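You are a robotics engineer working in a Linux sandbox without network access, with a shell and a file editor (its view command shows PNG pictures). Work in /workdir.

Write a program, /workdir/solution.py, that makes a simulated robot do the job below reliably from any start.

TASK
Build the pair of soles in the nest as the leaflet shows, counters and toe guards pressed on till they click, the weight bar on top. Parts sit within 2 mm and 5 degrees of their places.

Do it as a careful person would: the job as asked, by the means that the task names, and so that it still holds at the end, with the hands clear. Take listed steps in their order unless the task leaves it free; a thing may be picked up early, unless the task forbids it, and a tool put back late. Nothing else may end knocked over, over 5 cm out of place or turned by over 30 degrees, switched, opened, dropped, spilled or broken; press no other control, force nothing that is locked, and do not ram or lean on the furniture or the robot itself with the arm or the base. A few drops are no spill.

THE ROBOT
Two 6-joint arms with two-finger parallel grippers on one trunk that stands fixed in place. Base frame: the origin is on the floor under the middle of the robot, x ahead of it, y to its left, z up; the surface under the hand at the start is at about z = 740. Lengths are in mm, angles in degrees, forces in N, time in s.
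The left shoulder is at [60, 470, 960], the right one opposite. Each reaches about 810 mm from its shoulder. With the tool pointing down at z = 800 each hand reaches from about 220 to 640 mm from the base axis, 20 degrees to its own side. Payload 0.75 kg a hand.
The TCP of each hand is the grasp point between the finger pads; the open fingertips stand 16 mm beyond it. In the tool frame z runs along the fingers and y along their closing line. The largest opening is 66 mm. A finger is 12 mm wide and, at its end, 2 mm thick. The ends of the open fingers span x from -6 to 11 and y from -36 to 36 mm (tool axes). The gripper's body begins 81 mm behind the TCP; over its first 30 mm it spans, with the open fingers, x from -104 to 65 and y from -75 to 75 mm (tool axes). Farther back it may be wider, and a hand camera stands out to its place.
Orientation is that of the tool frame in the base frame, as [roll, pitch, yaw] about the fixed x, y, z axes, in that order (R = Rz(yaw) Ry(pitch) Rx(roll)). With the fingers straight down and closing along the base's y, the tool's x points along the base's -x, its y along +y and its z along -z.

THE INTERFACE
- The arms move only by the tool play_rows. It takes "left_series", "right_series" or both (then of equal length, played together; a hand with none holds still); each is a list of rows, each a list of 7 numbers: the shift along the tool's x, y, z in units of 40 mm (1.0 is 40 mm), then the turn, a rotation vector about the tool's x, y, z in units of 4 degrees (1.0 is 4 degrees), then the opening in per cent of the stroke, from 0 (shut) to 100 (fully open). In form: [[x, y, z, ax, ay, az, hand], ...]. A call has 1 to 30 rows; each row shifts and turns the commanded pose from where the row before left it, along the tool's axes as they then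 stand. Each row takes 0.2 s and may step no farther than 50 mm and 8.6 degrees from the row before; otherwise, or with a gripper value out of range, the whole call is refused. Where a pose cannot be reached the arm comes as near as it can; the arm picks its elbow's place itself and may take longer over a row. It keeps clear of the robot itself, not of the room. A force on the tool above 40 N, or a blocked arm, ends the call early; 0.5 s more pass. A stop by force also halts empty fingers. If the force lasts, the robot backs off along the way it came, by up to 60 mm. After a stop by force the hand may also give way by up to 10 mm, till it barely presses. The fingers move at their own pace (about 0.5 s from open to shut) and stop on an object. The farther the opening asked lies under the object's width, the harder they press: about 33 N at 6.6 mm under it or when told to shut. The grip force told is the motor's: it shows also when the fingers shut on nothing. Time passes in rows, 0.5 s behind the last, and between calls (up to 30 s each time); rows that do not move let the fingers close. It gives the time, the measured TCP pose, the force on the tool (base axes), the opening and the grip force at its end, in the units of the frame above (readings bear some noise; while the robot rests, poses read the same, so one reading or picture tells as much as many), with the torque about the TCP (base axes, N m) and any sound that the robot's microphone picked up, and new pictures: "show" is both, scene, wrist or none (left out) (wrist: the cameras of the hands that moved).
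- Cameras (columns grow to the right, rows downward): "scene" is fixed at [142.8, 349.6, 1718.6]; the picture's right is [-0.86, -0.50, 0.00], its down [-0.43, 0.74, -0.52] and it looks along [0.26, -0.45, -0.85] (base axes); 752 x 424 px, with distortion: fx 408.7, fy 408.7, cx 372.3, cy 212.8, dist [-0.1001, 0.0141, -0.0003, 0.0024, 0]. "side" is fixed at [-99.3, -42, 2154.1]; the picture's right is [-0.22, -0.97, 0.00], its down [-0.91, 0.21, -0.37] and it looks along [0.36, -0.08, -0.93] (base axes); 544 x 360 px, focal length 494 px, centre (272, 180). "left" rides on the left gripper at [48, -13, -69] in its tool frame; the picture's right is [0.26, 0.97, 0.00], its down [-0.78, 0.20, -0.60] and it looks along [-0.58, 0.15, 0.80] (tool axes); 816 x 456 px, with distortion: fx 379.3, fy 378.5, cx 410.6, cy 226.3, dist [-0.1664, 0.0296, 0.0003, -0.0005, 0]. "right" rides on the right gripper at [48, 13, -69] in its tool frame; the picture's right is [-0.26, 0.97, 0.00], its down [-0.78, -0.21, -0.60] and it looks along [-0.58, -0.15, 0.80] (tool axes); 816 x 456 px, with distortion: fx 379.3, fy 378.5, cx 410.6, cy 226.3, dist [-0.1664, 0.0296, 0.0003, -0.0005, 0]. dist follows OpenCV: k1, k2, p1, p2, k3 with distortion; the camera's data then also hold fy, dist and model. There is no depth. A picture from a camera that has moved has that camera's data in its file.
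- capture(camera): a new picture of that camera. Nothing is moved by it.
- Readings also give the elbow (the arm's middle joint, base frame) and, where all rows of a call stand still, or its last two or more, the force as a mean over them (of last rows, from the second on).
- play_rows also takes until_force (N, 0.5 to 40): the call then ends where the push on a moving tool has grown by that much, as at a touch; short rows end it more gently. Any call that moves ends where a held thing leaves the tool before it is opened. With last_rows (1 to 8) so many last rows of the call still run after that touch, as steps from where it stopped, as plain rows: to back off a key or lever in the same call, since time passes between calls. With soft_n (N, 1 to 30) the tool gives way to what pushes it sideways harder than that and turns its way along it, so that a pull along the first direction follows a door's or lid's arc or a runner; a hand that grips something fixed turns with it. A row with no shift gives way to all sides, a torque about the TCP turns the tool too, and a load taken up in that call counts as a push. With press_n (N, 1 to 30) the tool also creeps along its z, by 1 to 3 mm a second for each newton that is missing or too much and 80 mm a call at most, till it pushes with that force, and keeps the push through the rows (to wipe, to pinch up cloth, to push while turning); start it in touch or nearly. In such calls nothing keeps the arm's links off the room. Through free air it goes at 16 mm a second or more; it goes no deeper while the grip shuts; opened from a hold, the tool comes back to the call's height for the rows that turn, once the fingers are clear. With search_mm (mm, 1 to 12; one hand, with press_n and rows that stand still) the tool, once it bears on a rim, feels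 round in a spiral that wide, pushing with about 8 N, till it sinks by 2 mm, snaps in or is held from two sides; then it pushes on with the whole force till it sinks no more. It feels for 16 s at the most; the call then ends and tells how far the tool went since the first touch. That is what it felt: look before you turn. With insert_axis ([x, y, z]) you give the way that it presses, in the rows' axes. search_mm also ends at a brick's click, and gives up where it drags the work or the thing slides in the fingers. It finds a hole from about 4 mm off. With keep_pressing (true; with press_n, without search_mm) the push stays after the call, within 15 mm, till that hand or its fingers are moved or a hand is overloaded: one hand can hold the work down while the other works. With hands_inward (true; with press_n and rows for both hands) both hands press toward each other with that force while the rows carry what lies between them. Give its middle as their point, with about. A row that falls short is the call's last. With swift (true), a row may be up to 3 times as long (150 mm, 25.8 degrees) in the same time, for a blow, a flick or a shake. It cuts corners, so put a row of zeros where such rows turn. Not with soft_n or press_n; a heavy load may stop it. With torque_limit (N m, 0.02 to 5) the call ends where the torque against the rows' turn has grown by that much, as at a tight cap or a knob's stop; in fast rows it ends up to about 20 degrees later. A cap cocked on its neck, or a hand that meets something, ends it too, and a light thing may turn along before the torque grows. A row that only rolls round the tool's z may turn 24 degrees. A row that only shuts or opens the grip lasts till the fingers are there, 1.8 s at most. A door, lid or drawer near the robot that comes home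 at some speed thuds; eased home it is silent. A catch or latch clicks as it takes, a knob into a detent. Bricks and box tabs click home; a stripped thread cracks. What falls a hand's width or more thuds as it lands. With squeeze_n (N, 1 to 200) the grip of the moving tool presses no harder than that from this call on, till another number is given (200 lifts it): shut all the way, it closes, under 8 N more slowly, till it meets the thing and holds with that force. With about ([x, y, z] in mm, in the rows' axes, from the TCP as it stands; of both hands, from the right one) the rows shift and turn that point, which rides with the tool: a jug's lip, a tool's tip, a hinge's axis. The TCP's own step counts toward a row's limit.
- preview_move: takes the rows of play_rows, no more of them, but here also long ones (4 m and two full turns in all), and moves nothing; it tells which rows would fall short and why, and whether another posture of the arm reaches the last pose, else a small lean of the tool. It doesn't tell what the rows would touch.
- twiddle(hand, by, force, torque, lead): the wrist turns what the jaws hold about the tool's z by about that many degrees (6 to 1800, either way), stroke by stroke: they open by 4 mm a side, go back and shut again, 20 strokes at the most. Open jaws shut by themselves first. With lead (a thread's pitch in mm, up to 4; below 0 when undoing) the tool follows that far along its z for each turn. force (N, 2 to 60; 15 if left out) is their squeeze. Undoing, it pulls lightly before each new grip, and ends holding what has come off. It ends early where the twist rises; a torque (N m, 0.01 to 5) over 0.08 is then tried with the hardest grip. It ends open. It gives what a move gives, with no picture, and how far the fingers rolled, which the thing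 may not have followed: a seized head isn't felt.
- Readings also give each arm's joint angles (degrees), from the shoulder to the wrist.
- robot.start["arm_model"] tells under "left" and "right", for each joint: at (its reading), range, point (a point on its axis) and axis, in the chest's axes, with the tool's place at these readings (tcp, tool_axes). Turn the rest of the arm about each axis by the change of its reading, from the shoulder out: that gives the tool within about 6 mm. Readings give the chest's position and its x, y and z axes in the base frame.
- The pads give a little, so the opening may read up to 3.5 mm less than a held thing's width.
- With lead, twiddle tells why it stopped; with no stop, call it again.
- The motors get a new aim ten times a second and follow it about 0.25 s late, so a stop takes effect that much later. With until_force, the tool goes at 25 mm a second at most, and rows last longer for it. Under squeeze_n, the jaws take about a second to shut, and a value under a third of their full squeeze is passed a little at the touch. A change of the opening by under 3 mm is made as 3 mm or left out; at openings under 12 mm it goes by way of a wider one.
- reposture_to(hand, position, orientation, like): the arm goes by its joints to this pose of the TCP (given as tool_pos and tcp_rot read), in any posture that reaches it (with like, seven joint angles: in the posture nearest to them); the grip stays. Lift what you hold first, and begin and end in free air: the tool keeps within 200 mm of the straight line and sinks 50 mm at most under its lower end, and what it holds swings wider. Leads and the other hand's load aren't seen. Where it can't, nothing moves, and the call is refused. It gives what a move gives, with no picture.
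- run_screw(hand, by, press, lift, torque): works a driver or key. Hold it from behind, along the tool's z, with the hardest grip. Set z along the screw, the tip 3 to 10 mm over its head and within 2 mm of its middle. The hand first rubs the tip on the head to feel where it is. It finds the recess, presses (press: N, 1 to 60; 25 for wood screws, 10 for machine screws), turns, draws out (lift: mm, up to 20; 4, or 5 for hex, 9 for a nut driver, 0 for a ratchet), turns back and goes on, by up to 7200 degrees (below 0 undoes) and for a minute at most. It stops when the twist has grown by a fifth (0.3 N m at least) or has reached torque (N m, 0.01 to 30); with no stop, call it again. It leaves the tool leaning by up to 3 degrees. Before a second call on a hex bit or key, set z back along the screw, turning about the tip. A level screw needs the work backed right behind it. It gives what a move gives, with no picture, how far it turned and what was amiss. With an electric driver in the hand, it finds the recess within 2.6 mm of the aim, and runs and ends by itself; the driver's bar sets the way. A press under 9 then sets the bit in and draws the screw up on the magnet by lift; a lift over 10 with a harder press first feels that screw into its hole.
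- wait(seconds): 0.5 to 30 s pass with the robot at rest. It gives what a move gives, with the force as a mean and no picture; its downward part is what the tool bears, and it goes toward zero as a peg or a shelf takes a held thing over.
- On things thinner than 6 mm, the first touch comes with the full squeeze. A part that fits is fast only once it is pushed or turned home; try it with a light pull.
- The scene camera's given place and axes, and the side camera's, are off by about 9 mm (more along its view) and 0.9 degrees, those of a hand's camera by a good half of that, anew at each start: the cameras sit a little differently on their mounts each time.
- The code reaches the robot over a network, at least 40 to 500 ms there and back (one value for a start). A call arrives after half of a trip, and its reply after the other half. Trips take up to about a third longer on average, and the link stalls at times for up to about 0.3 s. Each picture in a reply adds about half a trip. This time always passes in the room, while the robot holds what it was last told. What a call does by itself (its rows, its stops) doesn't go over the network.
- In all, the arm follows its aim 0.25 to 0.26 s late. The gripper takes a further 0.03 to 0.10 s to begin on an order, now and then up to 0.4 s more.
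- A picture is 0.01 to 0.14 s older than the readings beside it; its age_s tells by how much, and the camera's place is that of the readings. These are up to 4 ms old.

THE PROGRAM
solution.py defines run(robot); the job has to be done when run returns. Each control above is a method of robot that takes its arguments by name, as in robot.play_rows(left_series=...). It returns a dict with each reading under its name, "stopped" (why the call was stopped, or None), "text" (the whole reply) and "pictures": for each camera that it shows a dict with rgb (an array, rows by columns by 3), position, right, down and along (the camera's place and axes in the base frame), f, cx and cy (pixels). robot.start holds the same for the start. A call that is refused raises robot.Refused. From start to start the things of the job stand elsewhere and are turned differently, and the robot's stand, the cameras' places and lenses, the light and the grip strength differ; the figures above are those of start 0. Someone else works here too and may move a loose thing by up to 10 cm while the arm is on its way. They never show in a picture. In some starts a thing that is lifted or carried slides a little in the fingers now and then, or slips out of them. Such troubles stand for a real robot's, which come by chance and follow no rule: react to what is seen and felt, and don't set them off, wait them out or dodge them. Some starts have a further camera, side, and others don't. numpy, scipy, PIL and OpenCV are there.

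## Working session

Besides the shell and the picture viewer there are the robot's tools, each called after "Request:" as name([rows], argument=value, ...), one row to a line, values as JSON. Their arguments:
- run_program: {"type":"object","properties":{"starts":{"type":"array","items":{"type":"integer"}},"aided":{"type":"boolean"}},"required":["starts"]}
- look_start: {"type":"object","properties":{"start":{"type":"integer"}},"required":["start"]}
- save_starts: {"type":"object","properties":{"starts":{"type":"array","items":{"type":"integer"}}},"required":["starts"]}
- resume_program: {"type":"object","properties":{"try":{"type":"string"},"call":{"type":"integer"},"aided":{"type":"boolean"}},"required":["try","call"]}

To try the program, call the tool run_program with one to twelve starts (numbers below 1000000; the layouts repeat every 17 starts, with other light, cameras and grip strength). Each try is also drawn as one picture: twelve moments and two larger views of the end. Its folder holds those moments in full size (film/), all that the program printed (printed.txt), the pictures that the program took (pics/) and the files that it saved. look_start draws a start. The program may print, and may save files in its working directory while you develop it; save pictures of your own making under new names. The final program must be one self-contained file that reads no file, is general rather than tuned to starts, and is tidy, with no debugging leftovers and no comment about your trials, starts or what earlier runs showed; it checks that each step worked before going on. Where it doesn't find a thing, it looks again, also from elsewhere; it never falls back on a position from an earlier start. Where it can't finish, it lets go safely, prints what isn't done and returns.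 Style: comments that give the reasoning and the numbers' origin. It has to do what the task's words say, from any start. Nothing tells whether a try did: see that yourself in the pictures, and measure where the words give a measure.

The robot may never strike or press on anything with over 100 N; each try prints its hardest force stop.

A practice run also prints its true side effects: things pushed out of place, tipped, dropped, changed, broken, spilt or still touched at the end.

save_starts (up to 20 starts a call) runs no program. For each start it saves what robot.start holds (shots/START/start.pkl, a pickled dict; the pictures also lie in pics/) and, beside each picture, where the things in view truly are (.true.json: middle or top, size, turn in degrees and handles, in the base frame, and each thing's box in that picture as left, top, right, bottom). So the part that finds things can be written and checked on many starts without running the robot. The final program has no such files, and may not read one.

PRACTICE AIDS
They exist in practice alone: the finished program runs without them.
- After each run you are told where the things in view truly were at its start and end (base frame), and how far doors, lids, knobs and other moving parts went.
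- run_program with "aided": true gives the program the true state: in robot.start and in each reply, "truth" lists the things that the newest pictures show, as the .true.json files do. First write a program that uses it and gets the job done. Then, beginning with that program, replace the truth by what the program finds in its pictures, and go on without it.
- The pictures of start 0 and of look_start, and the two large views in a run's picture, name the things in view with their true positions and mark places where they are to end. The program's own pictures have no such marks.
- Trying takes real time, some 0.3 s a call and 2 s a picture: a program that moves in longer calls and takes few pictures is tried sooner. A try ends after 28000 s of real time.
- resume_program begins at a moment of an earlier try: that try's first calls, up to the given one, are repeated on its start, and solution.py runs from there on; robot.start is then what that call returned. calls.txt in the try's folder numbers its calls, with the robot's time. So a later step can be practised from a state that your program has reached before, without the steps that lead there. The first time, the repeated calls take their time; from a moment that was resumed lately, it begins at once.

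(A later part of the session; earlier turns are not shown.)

```bash
cd /workdir; ls; wc -l src/*.py; cat src/k_job.py
```

```text
base.py
build.py
pics
runs
shots
solution.py
src
src_019
src_022
src_025
start0
tmp
    84 src/a_geom.py
   154 src/b_shapes.py
   285 src/c_picture.py
    96 src/d_kin.py
   160 src/e_map.py
   276 src/f_arm.py
   180 src/g_find.py
    91 src/h_room.py
   289 src/i_bench.py
   201 src/j_grasp.py
   404 src/k_job.py
  2220 total

# ---------------------------------------------------------------- handling one part

GUIDED = (*WALLS, 'midsole', 'insole', 'weight bar')  # led down by hand; the others drop in from the rim
HOVER = 2.5  # over a rim, so that a landing's scatter of 2 mm doesn't touch it


def feelers(thing):
    """The points of a thing that have to lie true; a round one has only its middle."""
    return thing.shape.outline if period_of(thing.kind) > 1 else np.zeros((1, 3))


def nearest_turn(seat, thing):
    """The seat, turned to the thing as far as that leaves the thing looking the same."""
    turn = yaw_of(thing.pose) - yaw_of(seat)
    return seat @ flat(0, 0, 0, turn - wrap(turn, period_of(thing.kind)))


def misfit(thing, seat):
    """How far the worst point of a thing lies off its seat: sideways, and above it."""
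    outline = SHAPES[thing.name].outline
    error = apply(thing.pose, outline) - apply(nearest_turn(seat, thing), outline)
    return np.array([norm(error[:, :2]).max(), error[:, 2].max()])


class Handler(Bench):
    """Takes parts up and sets them down."""

    def held(self):
        return next((thing for thing in self.map.things if thing.holder), None)

    def lying_on(self, base):
        """The loose parts that lie on a thing."""
        top = heights([base])
        return [part for part in self.others(base, self.nest, *self.built.values())
                if part.pose[2, 3] > base.pose[2, 3] + 1.5 - 3 * (base is self.nest)
                and (at_cells(top, footprint(part, part.pose)) > TABLE).any()]

    def check_on(self, thing, arm):
        """Makes sure, by the arm's newest picture, that a thing is still there and lies free."""
        self.map.loosen(thing, spread((1.5, 1.5, 0), (0, 0, 1)))
        picture, before = Picture(arm, *arm.snapshot()), thing.pose
        self.absorb([picture], wanted=self.missing())
        note(' view', self.map.support([picture], thing), to_twist(inverse(before) @ thing.pose) / spread(1, 1), thing.pose[:3, 3], picture=picture)
        if 0 <= self.borne_out([picture], thing) < 0.4:
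            self.hunt(thing, before[:3, 3])
            raise Setback('it is not where it was')
        if self.lying_on(thing):
            raise Setback('something lies on it')

    def take(self, thing, arm, grasp):
        clear = thing.shape.height - grasp.tips + 7
        thing.tried.append((arm, grasp))
        thing.tamped = arm.snapped = False
        self.go(arm, raised(thing.pose @ grasp.hand, clear + 45), grip=grasp.opening, show=True)
        self.check_on(thing, arm)
        arm.land(raised(thing.pose @ grasp.hand, clear), show=True)
        self.check_on(thing, arm)
        goal, leeway = thing.pose @ grasp.hand, (grasp.opening - grasp.width) / 2
        arm.true_up(goal, TIP + np.outer((-0.5, 0.5), (0, grasp.opening, 0)), clear, 0.3 * leeway)
        arm.lower(raised(goal, 0.5))
        # Nipped at its upper edge the thin shank would squirt away, so the tips go down to its bed.
        arm.dip(goal[2, 3] + (-1.2 if thing.kind == 'shank' else 0.5))
        found = inverse(arm.hand) @ thing.pose
        # 15 N hold the light parts without marring them; those that bear a load get the full squeeze.
        arm.set_grip(0, squeeze_n=200 if thing.kind in (*WALLS, 'weight bar') else 15)
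        note(' grip', arm.opening, grasp.width, arm.squeeze, (arm.hand - goal)[:3, 3], arm.push)
        if not 0.4 * grasp.width < arm.opening < grasp.width + 3:
            self.map.loosen(thing, spread((3, 3, 0), (0, 0, 5)))
            raise Setback('the fingers did not find it')
        self.enter_held(thing, arm, grasp, found)

    def raise_held(self, thing):
        """Lifts a thing that was just taken; the heavy bar slowly, and from nearer if need be."""
        arm = thing.holder
        if thing.kind != 'weight bar':
            return arm.move(raised(arm.hand, 25))
        hand = raised(Planner(self, thing).slid_nearer(), 2)
        note('  slide', (hand - arm.hand)[:3, 3], arm.leverage(arm.hand), arm.leverage(hand))
        arm.bear(BAR_WEIGHT)
        arm.play(arm.line([hand], 10) + arm.between(hand, raised(hand, TRAVEL + 10 - TABLE), 7))
        note('  lifted', thing.pose[:3, 3], (arm.sent - arm.joints) / DEG, arm.bias / DEG, arm.reply[arm.side + '_force'])

    def enter_held(self, thing, arm, grasp, found):
        """Enters a thing as held: where the open hand found it, centred and squared by the fingers."""
        off = to_twist(found @ grasp.hand) * [1, 0, 1, 0, 1, 0]
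        thing.grasp = grasp
        self.map.put(thing, from_twist(off) @ inverse(grasp.hand), spread((0.6, 0.6, 0.4), 1.5), arm)

    def enter_released(self, thing, level):
        pose = thing.pose
        self.map.put(thing, flat(*pose[:2, 3], level, yaw_of(pose)), spread((1, 1, 1.5), (2, 2, 1.5)))

    def measure_held(self, thing):
        """Measures the held thing and what is under it, and gives its pose in the hand."""
        arm = thing.holder
        # The pads give by 0.04 mm per newton; the rest of the lost width is the thing's own give.
        share = min(1.0, (arm.opening + 0.04 * arm.squeeze) / thing.grasp.width)
        thing.shape = SHAPES[thing.name].squashed(thing.grasp.hand, share)
        shot, before = arm.snapshot(), thing.value
        self.map.loosen(thing, spread((0.4, 0.3, 0.2), 0.5))
        picture = Picture(arm, *shot)
        self.absorb([picture], 14)
        if self.borne_out([picture], thing) < 0.55:  # it may have slid or turned in the fingers
            note('  doubt', self.map.support([picture], thing), picture=picture)
            hand, camera = self.map.hand(picture), self.map.camera(picture)
            steps = np.eye(6)[[0, 2, 4, 5]] * spread(3, 8)
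            best = max((Sighting([(picture, camera)], thing, hand @ shift(*TIP) @ from_twist(step)
                                 @ shift(*-TIP) @ before, spread(4, 10), self.others())
                        for step in np.vstack([0 * steps[0], steps, -steps, 2 * steps, -2 * steps])),
                       key=lambda sighting: sighting.hits)
            shape, picture = thing.shape, Picture(arm, *shot)
            self.map.put(thing, inverse(hand) @ best.pose, spread(1, 2), arm)
            thing.shape = shape
            self.absorb([picture], 8)
        note(' held', self.map.support([picture], thing), to_twist(inverse(before) @ thing.value) / spread(1, 1), arm.opening, picture.wobble / spread(1, 1), picture=picture)
        if self.borne_out([picture], thing) < 0.35:
            raise Setback('it does not show in the fingers as it should')
        return from_twist(picture.wobble) @ thing.value

    def line_up(self, thing, seat, height, tolerance, dip=0.0):
        """Brings the held thing true over its seat, until a picture bears that out."""
        for attempt in range(5):
            held = self.measure_held(thing)
            goal = nearest_turn(seat(), thing) @ inverse(held)
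            if not thing.holder.true_up(goal, apply(held, feelers(thing)), height,
                                        tolerance + 0.15 * attempt, dip):
                break
        return goal

    def lead_down(self, thing, seat):
        """Leads the held thing past its rim and down to its seat; gives whether it got there."""
        arm, rim = thing.holder, HOLD[thing.kind][1]
        if thing.kind == 'midsole':
            # Its play is least 1.5 mm below the rim, and the fingers can't follow it much deeper.
            arm.dip(self.line_up(thing, seat, rim + HOVER, 0.45, HOVER + 1.5)[2, 3] + rim - 3.5)
            self.measure_held(thing)
            note('  down', misfit(thing, seat()), arm.push, to_twist(inverse(seat()) @ thing.pose) / spread(1, 1))
            return misfit(thing, seat())[1] < rim - 1
        goal = self.line_up(thing, seat, rim + HOVER, 0.6, HOVER)
        if not arm.dip(goal[2, 3] + rim - 3):
            return False
        arm.lower(raised(goal, HOVER if thing.kind == 'insole' else 0.0), show=True)
        self.measure_held(thing)
        note('  down', misfit(thing, seat()), arm.push, to_twist(inverse(nearest_turn(seat(), thing)) @ thing.pose) / spread(1, 1))
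        if misfit(thing, seat())[1] > 0.7 * rim and not arm.snapped:
            return False
        if thing.kind == 'insole':  # the walls leave it 2 mm of play, so it is lined up once more
            goal = self.line_up(thing, seat, HOVER, 0.6, HOVER)
        arm.dip(goal[2, 3])
        if thing.kind in WALLS and not arm.snapped:
            with contextlib.suppress(Setback):  # a stop by force only ends this try
                arm.press()
        return arm.snapped or thing.kind not in WALLS

    def put(self, thing, seat, turn):
        """Puts the held thing into its seat; seat is a function, as the pictures keep refining it."""
        arm, rim = thing.holder, HOLD[thing.kind][1]
        if thing.kind == 'insole' and misfit(thing, seat()).max() < 5:
            # Lifted out again, it could catch on a wall, so it is only nudged into place.
            arm.dip(self.line_up(thing, seat, HOVER, 0.6, HOVER)[2, 3])
            return self.let_go(thing, seat()[2, 3])
        self.raise_held(thing)
        for _ in range(4):
            self.go(arm, raised(seat() @ turn @ inverse(thing.value), rim + 14), show=True)
            if thing.kind not in GUIDED:
                self.line_up(thing, seat, rim + HOVER, 0.45)
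                break
            if self.lead_down(thing, seat):
                break
        else:
            raise Setback('it does not go in')
        note('  let go', misfit(thing, seat()), to_twist(inverse(nearest_turn(seat(), thing)) @ thing.pose) / spread(1, 1))
        self.let_go(thing, seat()[2, 3])

    def tamp(self, thing, seat):
        """Pushes a thing that has stuck on its way in down to its seat, with the shut fingertips."""
        thing.tamped = True
        _, arm, touch, _ = Planner(self, thing, touches).best(thing.pose, [thing.pose])
        if arm is None:
            return
        goal = thing.pose @ touch.hand
        self.go(arm, raised(goal, 4), grip=0, squeeze_n=15)
        arm.true_up(goal, TIP[None], 4, 1.5, 6)
        note('  tamp', thing.name, arm.side, misfit(thing, seat), goal[:3, 3])
        arm.dip((nearest_turn(seat, thing) @ touch.hand)[2, 3])
        self.map.loosen(thing, spread((1, 1, 3), (6, 6, 1) if thing.foot is None else 1.5))
        arm.move(raised(arm.hand, 25))

    def let_go(self, thing, level):
        arm, pose = thing.holder, thing.pose
        thing.clicked = arm.snapped and thing.kind in WALLS
        self.enter_released(thing, level)
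        arm.set_grip(thing.grasp.opening - 3)
        note('  opened', (arm.hand @ inverse(thing.grasp.hand))[:3, 3] - pose[:3, 3])
        arm.bear(0)
        arm.move(raised(arm.hand, 25))

    def set_down(self, thing, spot):
        """Sets the held thing on the table."""
        arm, goal = thing.holder, spot @ thing.grasp.hand
        self.go(arm, raised(goal, 10))
        arm.lower(raised(goal, 1))
        arm.dip(goal[2, 3] + 1)
        self.let_go(thing, TABLE)
        self.map.put(thing, thing.pose, spread((3, 3, 0.15), (0.05, 0.05, 5)))

    def free_hand(self):
        """After a setback: what the hand still holds is set down, what it lost is looked for."""
        arm, thing = self.working, self.held()
        if thing and thing.kind in WALLS and arm.snapped:  # lifting it now would lift the whole sole
            return self.let_go(thing, thing.pose[2, 3])
        if thing:
            arm.set_grip(0)
        if thing and arm.opening < 0.4 * thing.grasp.width:
            arm.bear(0)
            self.hunt(thing, thing.pose[:3, 3])
        elif thing and thing.pose[2, 3] < TABLE + 3:
            self.let_go(thing, TABLE)
        elif thing:
            self.set_down(thing, Planner(self, thing).spot_for_held())
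        elif arm and arm.grip == 0:
            arm.set_grip(min(arm.opening + LEEWAY - 3, STROKE))


# ---------------------------------------------------------------- the job

class Job(Handler):
    """Fills the seats in the leaflet's order."""

    def seat(self, kind, foot):
        """Where a part belongs, going by the part that takes it."""
        if kind == 'weight bar':
            return self.nest.pose @ shift(z=OUTSOLE_FLOOR + 14 + 4)
        if kind == 'outsole':
            return self.nest.pose @ shift(y=POCKET_Y * SIDES[foot])
        if kind == 'midsole':
            return self.built['outsole', foot].pose @ shift(z=OUTSOLE_FLOOR)
        midsole = self.built['midsole', foot].pose
        if kind in RECESS:
            x, y = RECESS[kind]
            return midsole @ shift(x, -SIDES[foot] * y, 14 - SHAPES[kind].height)
        if kind in WALLS:
            return midsole @ shift(WALLS[kind][0], 0, 10 - OUTSOLE_FLOOR)
        return midsole @ shift(z=14)

    def allow_for_play(self):
        """A touch can shift the soles within their play of about a mm."""
        for part in self.built.values():
            self.map.loosen(part, spread((0.4, 0.4, 0), (0, 0, 0.2)))

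    # ---- checking

    def fills_recess(self, picture, thing, seat):
        """Whether a shank's dark fills its recess and keeps inside it, give or take 2 pixels."""
        outline = thing.shape.outline
        along = np.roll(outline, -1, 0) - np.roll(outline, 1, 0)
        outward = np.cross(along, (0, 0, 1)) / norm(along)[:, None]
        rings = [outline + offset * outward + [0, 0, thing.shape.height] for offset in (-1.6, 1.6)]
        rgb = at_pixels(picture.image, project(apply(inverse(self.map.camera(picture)) @ seat, rings)))
        inside, outside = rgb[..., 1] < 0.55 * np.median(rgb[1, :, 1])
        note('  fill', inside.mean(), outside.mean(), picture=picture)
        return inside.mean() > 0.9 and outside.mean() < 0.05

    def sits(self, thing, kind, foot):
        """Whether the map has a thing on its seat; one that lies on a rim is 3.6 mm high or more."""
        seat = self.seat(kind, foot)
        aside, above = misfit(thing, seat)
        return norm((thing.pose - seat)[:2, 3]) < 1.6 and aside < 3.0 and above < 1.8

    def inspect(self, thing, kind, foot):
        """Looks at a placed part from two sides, as one view can't tell a high edge from a far one."""
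        self.allow_for_play()
        pictures = self.pictures_from(self.views(
            self.seat(kind, foot)[:3, 3], 150 + thing.shape.radius, 2, apart=95 * DEG))
        if kind == 'shank':  # its edges can't be told from the recess's
            self.map.forget(thing)
        self.absorb(pictures)
        note('  after', self.map.support(pictures, thing), misfit(thing, self.seat(kind, foot)), to_twist(inverse(nearest_turn(self.seat(kind, foot), thing)) @ thing.pose) / spread(1, 1), thing.pose[:3, 3], picture=pictures[-1])
        seat = self.seat(kind, foot)
        if kind == 'shank' and all([self.fills_recess(picture, thing, seat) for picture in pictures]):
            self.map.put(thing, seat, spread((0.5, 0.5, 0.1), (0.1, 0.1, 1)))
            return True
        if self.borne_out(pictures, thing) < 0.5:
            self.hunt(thing, seat[:3, 3])
        return thing in self.map.things and (thing.clicked if kind in WALLS else self.sits(thing, kind, foot))

    def spares(self, kind, foot):
        """The parts for a seat that are not built in."""
        return [part for part in self.parts if part.kind == kind and part.foot in (foot, None)
                and part not in self.built.values()]

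    def filled(self, kind, foot):
        """Whether a seat is filled; a part that lies there is inspected, and counted if it sits."""
        for thing in self.spares(kind, foot):
            if (thing in self.map.things and thing.tried
                    and norm((thing.pose - self.seat(kind, foot))[:2, 3]) < 12):
                if self.inspect(thing, kind, foot):
                    self.map.settle(thing, self.seat(kind, foot)[2, 3])
                    self.built[kind, foot] = thing
                note('RESULT', kind, foot, (kind, foot) in self.built)
        return (kind, foot) in self.built

    # ---- building

    def choose(self, kind, foot):
        """The part for a seat: of two like ones, that on the nest, else that on the foot's side."""
        spares = self.spares(kind, foot)
        if not any(part in self.map.things for part in spares):
            self.hunt(spares[0])
        spares = [part for part in spares if part in self.map.things]
        if not spares:
            raise Setback('it is nowhere to be seen')
        on_nest = self.lying_on(self.nest)
        return max(spares, key=lambda part: (part in on_nest, part.pose[1, 3] * SIDES.get(foot, 0)))

    def carry(self, thing, arm, grasp, spot):
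        """Takes a thing to a spot on the table."""
        if arm is None:
            self.hunt(thing, thing.pose[:3, 3])
            raise Setback(f'no arm can take the {thing.name}')
        note(' carry', thing.name, thing.pose[:3, 3], arm.side, spot[:3, 3], yaw_of(spot) / DEG)
        self.take(thing, arm, grasp)
        self.raise_held(thing)
        self.set_down(thing, spot)

    def advance(self, kind, foot):
        """Makes the next move toward filling a seat: clears the way, hands the part on, or fits it."""
        thing = self.choose(kind, foot)
        for other in self.lying_on(self.nest) + self.lying_on(thing):
            if other is not thing:
                return self.carry(other, *Planner(self, other).by_way_of_table(other.pose)[1:])
        planner, turns = Planner(self, thing), turns_of(kind)
        height = {'insole': HOVER, 'midsole': 3.0}.get(kind, (kind not in GUIDED) * (HOLD[kind][1] + HOVER))
        goals = [raised(self.seat(kind, foot) @ turn, height) for turn in turns]
        cost, arm, grasp, k = planner.best(thing.pose, goals)
        note(kind, foot, thing.pose[:3, 3], 'cost', cost, arm and arm.side, grasp and np.degrees(np.arcsin(grasp.hand[2, 0])))
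        aside, above = misfit(thing, self.seat(kind, foot))
        stuck = kind in (*RECESS, 'midsole') and aside < 4 and above < HOLD[kind][1] + 0.5
        if stuck and (arm is None or not thing.tamped):
            return self.tamp(thing, self.seat(kind, foot))
        if cost > 10:
            roundabout, *leg = planner.by_way_of_table(thing.pose, goals)
            if roundabout + 6 <= cost:
                return self.carry(thing, *leg)
        self.take(thing, arm, grasp)
        self.allow_for_play()
        self.put(thing, lambda: self.seat(kind, foot), turns[k])

    def fill(self, kind, foot):
        """Works on one seat till it is filled; gives the last setback if that fails."""
        trouble = 'it does not sit'
        for _ in range(14):
            checkpoint(self)
            try:
                self.free_hand()
                if self.filled(kind, foot):
                    return None
                self.advance(kind, foot)
            except Setback as setback:
                trouble = str(setback)
                note('SETBACK', setback)
        return trouble

    def build(self):
        """Fills the seats one by one; gives the trouble that stopped it, if any."""
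        for shank in [part for part in self.parts if part.kind == 'shank']:
            if shank not in self.map.things:  # unseen, it might be buried under a sole
                self.hunt(shank)
        for kind, foot in ORDER:
            if (kind, foot) not in self.built and (trouble := self.fill(kind, foot)):
                return trouble
        return None

    def withdraw(self, refused):
        """Sets down what is still held, and takes the open hand well clear of the work."""
        for _ in range(4):
            try:
                self.free_hand()
                if self.working:
                    self.park(self.working)
                return
            except (Setback, refused) as setback:
                print(f'Withdrawing: {setback}')

    def undone(self):
        """The parts that are not built in, or that the last pictures show off their seats."""
        return [f'{foot or ""} {kind}'.strip() for kind, foot in ORDER
                if (kind, foot) not in self.built or kind in ('insole', 'weight bar')
                and not self.sits(self.built[kind, foot], kind, foot)]


def run(robot):
    job = Job(robot)
    try:
        job.survey()
        trouble = job.build()
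    except (Setback, robot.Refused) as setback:
        trouble = str(setback)
    job.withdraw(robot.Refused)
    if job.undone():
        print(f'Not done: {", ".join(job.undone())} ({trouble or "shifted by a later step"}).')
    else:
        print('Both soles are built, with the weight bar on top.')
```

```bash
cd /workdir; cat src/f_arm.py src/d_kin.py
```

```text
# ---------------------------------------------------------------- an arm

STROKE = 66.0
DOWN = np.diag([-1.0, 1, -1])
TIP = np.array([2.5, 0, 16])  # middle of the fingers' ends, in the tool's frame
# The gripper's body from the data sheet, and the camera that stands out of it.
BODY = np.vstack([np.mgrid[-104:65:7j, -75:75:7j, -111:-81:2j].reshape(3, -1).T,
                  np.mgrid[-45:45:3j, -45:45:3j, -200:-140:3j].reshape(3, -1).T,
                  [(x, y, z) for x, z in ((65, -56), (32, -81)) for y in (-35, 0, 35)]])
# The corners of the gripper that the robot keeps off its own body, as preview_move shows.
HULL = np.array([(-104, 0, -81), (34, 0, -56), (34, 0, -81), (0, 75, -81), (0, -75, -81)]
                + [(x, sign * y, z) for x in (-10, 12) for sign in (-1, 1)
                   for y, z in ((36, 16), (40, -22), (48, -56))])


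class Setback(Exception):
    """A step did not work out; the part is looked for and tried anew."""


def hand_pose(at, heading=0.0, pitch=0.0):
    """The hand with its fingers down, closing along a level line, and leaning about that line.

    At heading 0 the camera looks ahead, and a positive pitch points the fingers ahead too.
    """
    return frame(about_z(heading) @ DOWN @ about_y(-pitch), at)


def heading_of(hand):
    return np.arctan2(-hand[0, 1], hand[1, 1])


def raised(pose, height):
    return shift(z=height) @ pose


class Arm:
    """Moves one arm through poses of the map, and takes its pictures.

    Friction holds each joint still within a band round what it is sent. So a moving joint is sent
    ahead by half that band, and back into its middle at the end, lest it creep on. What is
    still left after a descent, mostly the sag, is kept as the joints' bias.
    """

    # Measured per joint: the swing that frees it from sticking, how its stops then scatter,
    # and its spring in N mm per radian.
    SWING = np.array([0.65, 0, 1.0, 1.3, 1.3, 2.0]) * DEG
    SCATTER = np.array([0.09, 0, 0.17, 0.15, 0.18, 0.22]) * DEG
    SPRING = np.array([150, 245, 390, 63, 155, 10]) * 1000.0

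    def __init__(self, robot, side):
        self.robot, self.side, self.linkage = robot, side, Linkage(robot.start, side)
        self.calibration = Calibration(self.linkage)
        self.mount, self.balance = nominal_mount(side), np.ones(3, 'f4')
        self.grip = STROKE  # the opening last asked for
        self.bias, self.usual_bias, self.wind = np.zeros((3, 6))
        self.snapped = False
        self.barred = []  # joints at which the arm fell short
        self.read(robot.start)
        self.aim = self.sent = self.joints
        self.command = self.reading

    def read(self, reply):
        self.reading, self.reply = read_pose(reply, self.side), reply
        self.joints = self.linkage.solve(self.reading)
        self.opening, self.squeeze = reply[self.side + '_width'], reply[self.side + '_grasp_force']
        self.force = np.array(reply[self.side + '_force'])
        self.push = self.force[2]
        self.snapped |= 'heard: snap' in reply.get('text', '')

    def trust_reading(self, moved=True):
        """Takes the place where the free hand has come to rest as the one it was aimed at."""
        if self.push > 14:  # in free air, friction shows as up to 7 N
            raise Setback('the hand bears on something')
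        self.aim, self.bias = self.joints, np.clip(self.sent - self.joints, -3 * DEG, 3 * DEG)
        self.usual_bias += 0.4 * moved * (self.bias - self.usual_bias)  # evens out the scatter

    @property
    def hand(self):
        return self.calibration.hand(self.joints)

    def bearing(self, hand):
        return np.arctan2(*(hand[:3, 3] - self.linkage.shoulder)[1::-1])

    def solve(self, hand, spare=8 * DEG):
        """The joints for a pose, or None unless each has some range to spare.

        A nearly straight elbow is avoided too, since the arm can't correct outward from there.
        """
        joints = self.calibration.joints(hand)
        if (joints is None or joints[2] - self.linkage.crank < min(5 * spare, 20 * DEG)
                or (joints < self.linkage.low + spare).any()
                or (joints > self.linkage.high - spare).any()):
            return None
        hull, margin = apply(self.linkage.pose(joints), HULL), spare / DEG
        # The base stands behind x = 200 and below z = 832, a tapering pedestal under the shoulder.
        on_base = (hull[:, ::2] - margin < (200, 832)).all(1)
        on_pedestal = (norm(hull[:, :2] - self.linkage.shoulder[:2]) - margin
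                       < np.interp(hull[:, 2], (850, 1000), (130, 75)))
        barred = spare > 2 * DEG and any(abs(joints - bad).max() < 8 * DEG for bad in self.barred)
        return None if barred or (on_base | on_pedestal).any() else joints

    def slopes(self, joints, points):
        """How these points of the hand move with each joint: (joint, point, xyz) in mm per radian."""
        here = apply(self.calibration.hand(joints), points)
        return np.array([apply(self.calibration.hand(joints + step), points) - here
                         for step in np.eye(6) / 1e4]) * 1e4

    def winding(self, force):
        """How far the joints must be sent past their place for the fingertips to bear a force."""
        return -self.slopes(self.joints, TIP[None])[:, 0] @ force / self.SPRING

    def bear(self, load):
        """Winds the joints' springs up for a load of this many newtons in the hand."""
        change = self.winding((0, 0, -load)) - self.wind
        self.bias, self.usual_bias, self.wind = change + [self.bias, self.usual_bias, self.wind]

    def leverage(self, hand):
        """How far from the shoulder the hand and its load weigh: midway from wrist to TCP."""
        return norm((apply(hand, (0, 0, -self.linkage.hand / 2)) - self.linkage.shoulder)[:2])

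    def between(self, start, end, pace):
        """Poses along a straight line, at most pace mm and 7.5 degrees apart.

        The hand turns the way round that the wrist's range allows, and a held part stays level.
        """
        first, last_ = (self.bearing(p) + wrap(heading_of(p) - self.bearing(p)) for p in (start, end))
        lean = about_z(-first) @ start[:3, :3]
        change = to_twist(frame(lean.T @ about_z(-last_) @ end[:3, :3]))[3:]
        way = end[:3, 3] - start[:3, 3]
        count = int(max(norm(way) / pace, np.hypot(last_ - first, norm(change)) / (7.5 * DEG))) + 1
        return [frame(about_z(first + t * (last_ - first)) @ lean @ rotation(t * change),
                      start[:3, 3] + t * way) for t in np.arange(1, count + 1) / count]

    def line(self, hands, pace=36):
        """Poses from the present aim through these ones."""
        corners = [self.calibration.hand(self.aim), *hands]
        return [pose for a, b in zip(corners, corners[1:]) for pose in self.between(a, b, pace)]

    def band(self, joints):
        """Half the band of each joint, as measured; the shoulder's grows with the arm's leverage."""
        wrist = self.linkage.elbow_and_wrist(joints)[1] - self.linkage.shoulder
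        shoulder = np.interp(norm(wrist[:2]), (250, 600), (0.45, 1.0))
        return np.array([0.14, shoulder, 0.27, 0.19, 0.3, 0.28]) * DEG

    def send(self, targets, grip=None, show=False, **options):
        """Sends the joints through these targets, a row or more each."""
        self.grip = self.grip if grip is None else grip
        rows = []
        for self.sent in targets:
            goal = self.linkage.pose(self.sent)
            whole = to_twist(inverse(self.command) @ goal)
            for left in range(int(max(norm(whole[:3]) / 49, norm(whole[3:]) / (8.5 * DEG))) + 1, 0, -1):
                step = to_twist(inverse(self.command) @ goal) / left
                self.command = self.command @ from_twist(step)
                step = step / spread(40, 4) * (abs(step) > 1e-9)
                rows.append([*map(float, step), min(100.0, float(100 * self.grip / STROKE))])
        for first in range(0, len(rows), 30):
            pictured = {'show': 'wrist'} if show and first + 30 >= len(rows) else {}
            self.read(self.robot.play_rows(**{self.side + '_series': rows[first:first + 30]},
                                           **pictured, **options))
            short = 'out of reach' in self.reply['text']
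            if short or self.reply['stopped']:
                self.barred += [self.joints] * short
                self.aim = self.sent = self.joints  # the robot now commands the measured pose
                self.command = self.reading
                raise Setback(self.reply['stopped'] or 'the arm fell short')

    def drive(self, aims, **options):
        """Takes the joints through these angles, and leaves them at rest."""
        steps = np.diff([self.aim, *aims], axis=0)
        targets = [aim + self.bias + self.band(aim) * np.clip(step / (0.1 * DEG), -1, 1)
                   for aim, step in zip(aims, steps)]
        self.send([*targets, targets[-1], aims[-1] + self.bias], **options)
        self.aim = aims[-1]

    def play(self, hands, **options):
        aims = [self.solve(hand, 0.0) for hand in hands]
        if any(aim is None for aim in aims):
            raise Setback('a pose is out of reach')
        self.drive(aims, **options)

    def set_grip(self, opening, **options):
        self.send([self.sent], opening, **options)

    def move(self, *hands, **options):
        """Moves through free air."""
        self.play(self.line(hands), **options)

    def land(self, *hands, drop=20, **options):
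        """Moves through free air, and comes down on the last pose from drop mm above it."""
        self.bias = self.usual_bias.copy()
        self.play(self.line([*hands[:-1], raised(hands[-1], drop)])
                  + [raised(hands[-1], drop * share) for share in (0.8, 0.45, 0.15, 0)], **options)
        self.trust_reading()

    def lower(self, goal, **options):
        """Comes straight down from a landing, 4 mm a row."""
        self.play(self.line([goal], 4), **options)

    def dip(self, level):
        """Lowers the TCP to a level by the shoulder alone, which adds no sideways scatter.

        Gives whether it got there. 4 mm sent and not gone are a push of some 5 N.
        """
        slope = self.slopes(self.joints, np.zeros((1, 3)))[1, 0, 2]
        left = self.hand[2, 3] - level + 4
        while left > 0.1 and self.hand[2, 3] > level + 0.6:
            step = min(max(0.85 * (self.hand[2, 3] - level), 1.2), left)
            self.drive([self.aim - np.eye(6)[1] * step / slope])
            left -= step
            note('   dip', self.hand[2, 3] - level, self.push)
        return self.hand[2, 3] <= level + 0.6

    def true_up(self, goal, points, height, tolerance, dip=0.0):
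        """Brings these points of the hand over where the goal has them, height mm up, give or take 2.

        A landing scatters by a mm or two, and a joint that is sent a small step either sticks or
        jumps. So a joint is swung back and forth instead, anew until it stops well, and the
        others are left alone, since each one that moves adds its scatter. The aim allows for
        the slant of a dip by that many mm that is to follow. Gives whether the hand had to move.
        """
        wanted = apply(raised(goal, height), points)
        for attempt in range(20):
            error, slopes = wanted - apply(self.hand, points), self.slopes(self.joints, points)
            slant = (dip > 0) * slopes[1] * [1, 1, 0] / -slopes[1, :, 2].mean()  # per mm of dip
            low, uneven = error[:, 2].max(), np.ptp(error[:, 2])
            error = (error - slant * (dip - low)) * [1, 1, 0]
            miss = norm(error).max()
            note('   servo', error.mean(0)[:2], miss, -low, uneven)
            if abs(low) > 2 or uneven > 4 or miss > 4 + norm(points - points.mean(0)).max() / 50:
                self.land(raised(goal, height), drop=12)
            elif miss < tolerance + 0.03 * attempt:
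                return attempt > 0
            else:
                change = self.fewest_joints(slopes, error + [0, 0, low])
                swung = change != 0
                target = np.where(swung, self.joints + change + self.usual_bias, self.sent)
                edge = target + swung * self.band(self.joints)
                self.send([edge - self.SWING * swung, edge, edge, target])
                self.trust_reading(swung)
        raise Setback('the hand does not settle')

    def fewest_joints(self, slopes, error):
        """The change of those few joints that leave the least error, their own scatter included."""
        slopes, error = (slopes * [1, 1, 0.25]).reshape(6, -1).T, error * [1, 1, 0.25]  # height matters less
        options = []
        for count in (1, 2, 3):
            for chosen in map(list, itertools.combinations((0, 2, 3, 4, 5), count)):
                # A hand that tilts by a degree counts like an error of 0.3 mm.
                rows = np.vstack([slopes[:, chosen], np.eye(count) * 17 * len(error) ** 0.5])
                wanted = np.r_[error.ravel(), np.zeros(count)]
                change = np.zeros(6)
                change[chosen] = np.linalg.lstsq(rows, wanted, rcond=None)[0]
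                options.append((((rows @ change[chosen] - wanted) ** 2).sum()
                                + ((slopes * self.SCATTER)[:, chosen] ** 2).sum() / 2, change))
        return min(options, key=lambda option: option[0])[1]

    def press(self):
        """Bears down ever harder, then rocks to all sides, till something snaps; and eases off."""
        start, down = self.aim + self.bias, 10
        for rock in [(0, 0)] * 6 + [(7, 0), (0, 7), (-7, 0), (0, -7)]:
            down += 4 * (norm(self.force) < 29 and down < 34)  # the robot stops at 40 N
            self.send([start + self.winding((*rock, down))] * 2)
            note('   press', rock, down, self.force, self.hand[:3, 3], self.snapped)
            if self.snapped:
                break
        self.aim = self.joints
        self.send([(self.sent + self.aim + self.bias) / 2, self.aim + self.bias])

    def snapshot(self):
        """The newest picture with the readings that go with it."""
        pictures = self.reply.get('pictures') or {}
        if self.side not in pictures:
            pictures = self.robot.capture(camera=self.side)['pictures']
        return pictures[self.side]['rgb'], self.joints, self.opening

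# ---------------------------------------------------------------- kinematics

def read_pose(reply, side):
    roll, pitch, yaw = np.radians(reply[side + '_tcp_rot'])
    turn = rotation([0, 0, yaw]) @ rotation([0, pitch, 0]) @ rotation([roll, 0, 0])
    return frame(turn, reply[side + '_tool_pos'])


def about_y(angle):
    c, s = np.cos(angle), np.sin(angle)
    return np.array([[c, 0, s], [0, 1, 0], [-s, 0, c]])


def about_z(angle):
    c, s = np.cos(angle), np.sin(angle)
    return np.array([[c, -s, 0], [s, c, 0], [0, 0, 1]])


class Linkage:
    """An arm as its motors read it: waist, shoulder, elbow and a wrist of three meeting axes."""

    def __init__(self, start, side):
        model = start['arm_model'][side]
        points = np.array(model['point'])
        upper = points[3] - points[1]
        self.shoulder = points[1] + start['chest position']
        self.upper, self.fore = norm(upper), norm(points[5] - points[3])
        self.hand = norm(model['tcp'] - points[5])
        # The upper arm is cranked, and leans by that much where the shoulder reads zero.
        rise = points[5] - points[3]
        self.crank = (np.arccos(rise[2] / self.fore) - np.arccos(upper @ rise / self.upper / self.fore)
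                      - model['at'][1] * DEG)
        self.low, self.high = np.radians(model['range'])[[0, 1, 3, 4, 5, 6]].T
        self.low[4] = 8 * DEG  # a straight wrist could flip over, unseen in the tool's pose

    def elbow_and_wrist(self, q):
        waist = about_z(q[0])
        elbow = self.shoulder + self.upper * waist @ about_y(q[1] + self.crank)[:, 2]
        return elbow, elbow + self.fore * waist @ about_y(q[1] + q[2])[:, 2]

    def pose(self, q):
        turn = about_z(q[0]) @ about_y(q[1] + q[2]) @ about_z(q[3]) @ about_y(q[4]) @ about_z(q[5])
        return frame(turn, self.elbow_and_wrist(q)[1] + self.hand * turn[:, 2])

    def solve(self, pose):
        """The joints for a pose, with the elbow up and the wrist bent down; None out of reach."""
        x, y, z = pose[:3, 3] - self.hand * pose[:3, 2] - self.shoulder
        cosine = (x * x + y * y + z * z - self.upper ** 2 - self.fore ** 2) / (
            2 * self.upper * self.fore)
        if abs(cosine) > 1:
            return None
        bend = np.arccos(cosine)
        rise = np.arctan2(np.hypot(x, y), z) - np.arctan2(self.fore * np.sin(bend),
                                                          self.upper + self.fore * cosine)
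        waist = np.arctan2(y, x)
        rest = (about_z(waist) @ about_y(rise + bend)).T @ pose[:3, :3]
        return np.array([waist, rise - self.crank, bend + self.crank,
                         np.arctan2(rest[1, 2], rest[0, 2]), np.arccos(np.clip(rest[2, 2], -1, 1)),
                         np.arctan2(rest[2, 1], -rest[2, 0])])


class Calibration:
    """How the true hand differs from the readings: a twist of the arm's base, zero errors of
    joints 2 to 5, and a twist of the hand. Those of joints 1 and 6 are part of the twists."""

    SPREAD = np.r_[spread((8, 8, 3), (0.4, 0.4, 1.5)), np.array([0.5, 0.5, 3, 2]) * DEG,
                   spread((0.7, 0.7, 1), (0.25, 0.25, 4))]

    def __init__(self, linkage):
        self.linkage, self.value, self.prior = linkage, np.zeros(16), np.zeros(16)

    def parts(self, value):
        shoulder = self.linkage.shoulder
        return (shift(*shoulder) @ from_twist(value[:6]) @ shift(*-shoulder),
                np.r_[0, value[6:10], 0], from_twist(value[10:]))

    def hand(self, joints, change=0.0):
        base, zero, tool = self.parts(self.value + change)
        return base @ self.linkage.pose(joints + zero) @ tool

    def joints(self, hand):
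        base, zero, tool = self.parts(self.value)
        joints = self.linkage.solve(inverse(base) @ hand @ inverse(tool))
        return None if joints is None else wrap(joints - zero)

    def slopes(self, joints):
        back = inverse(self.hand(joints))
        return np.array([to_twist(back @ self.hand(joints, d)) for d in np.eye(16) / 1e4]).T * 1e4

    def offset(self):
        return self.value - self.prior

    def correct(self, step):
        self.value = self.value + step
```

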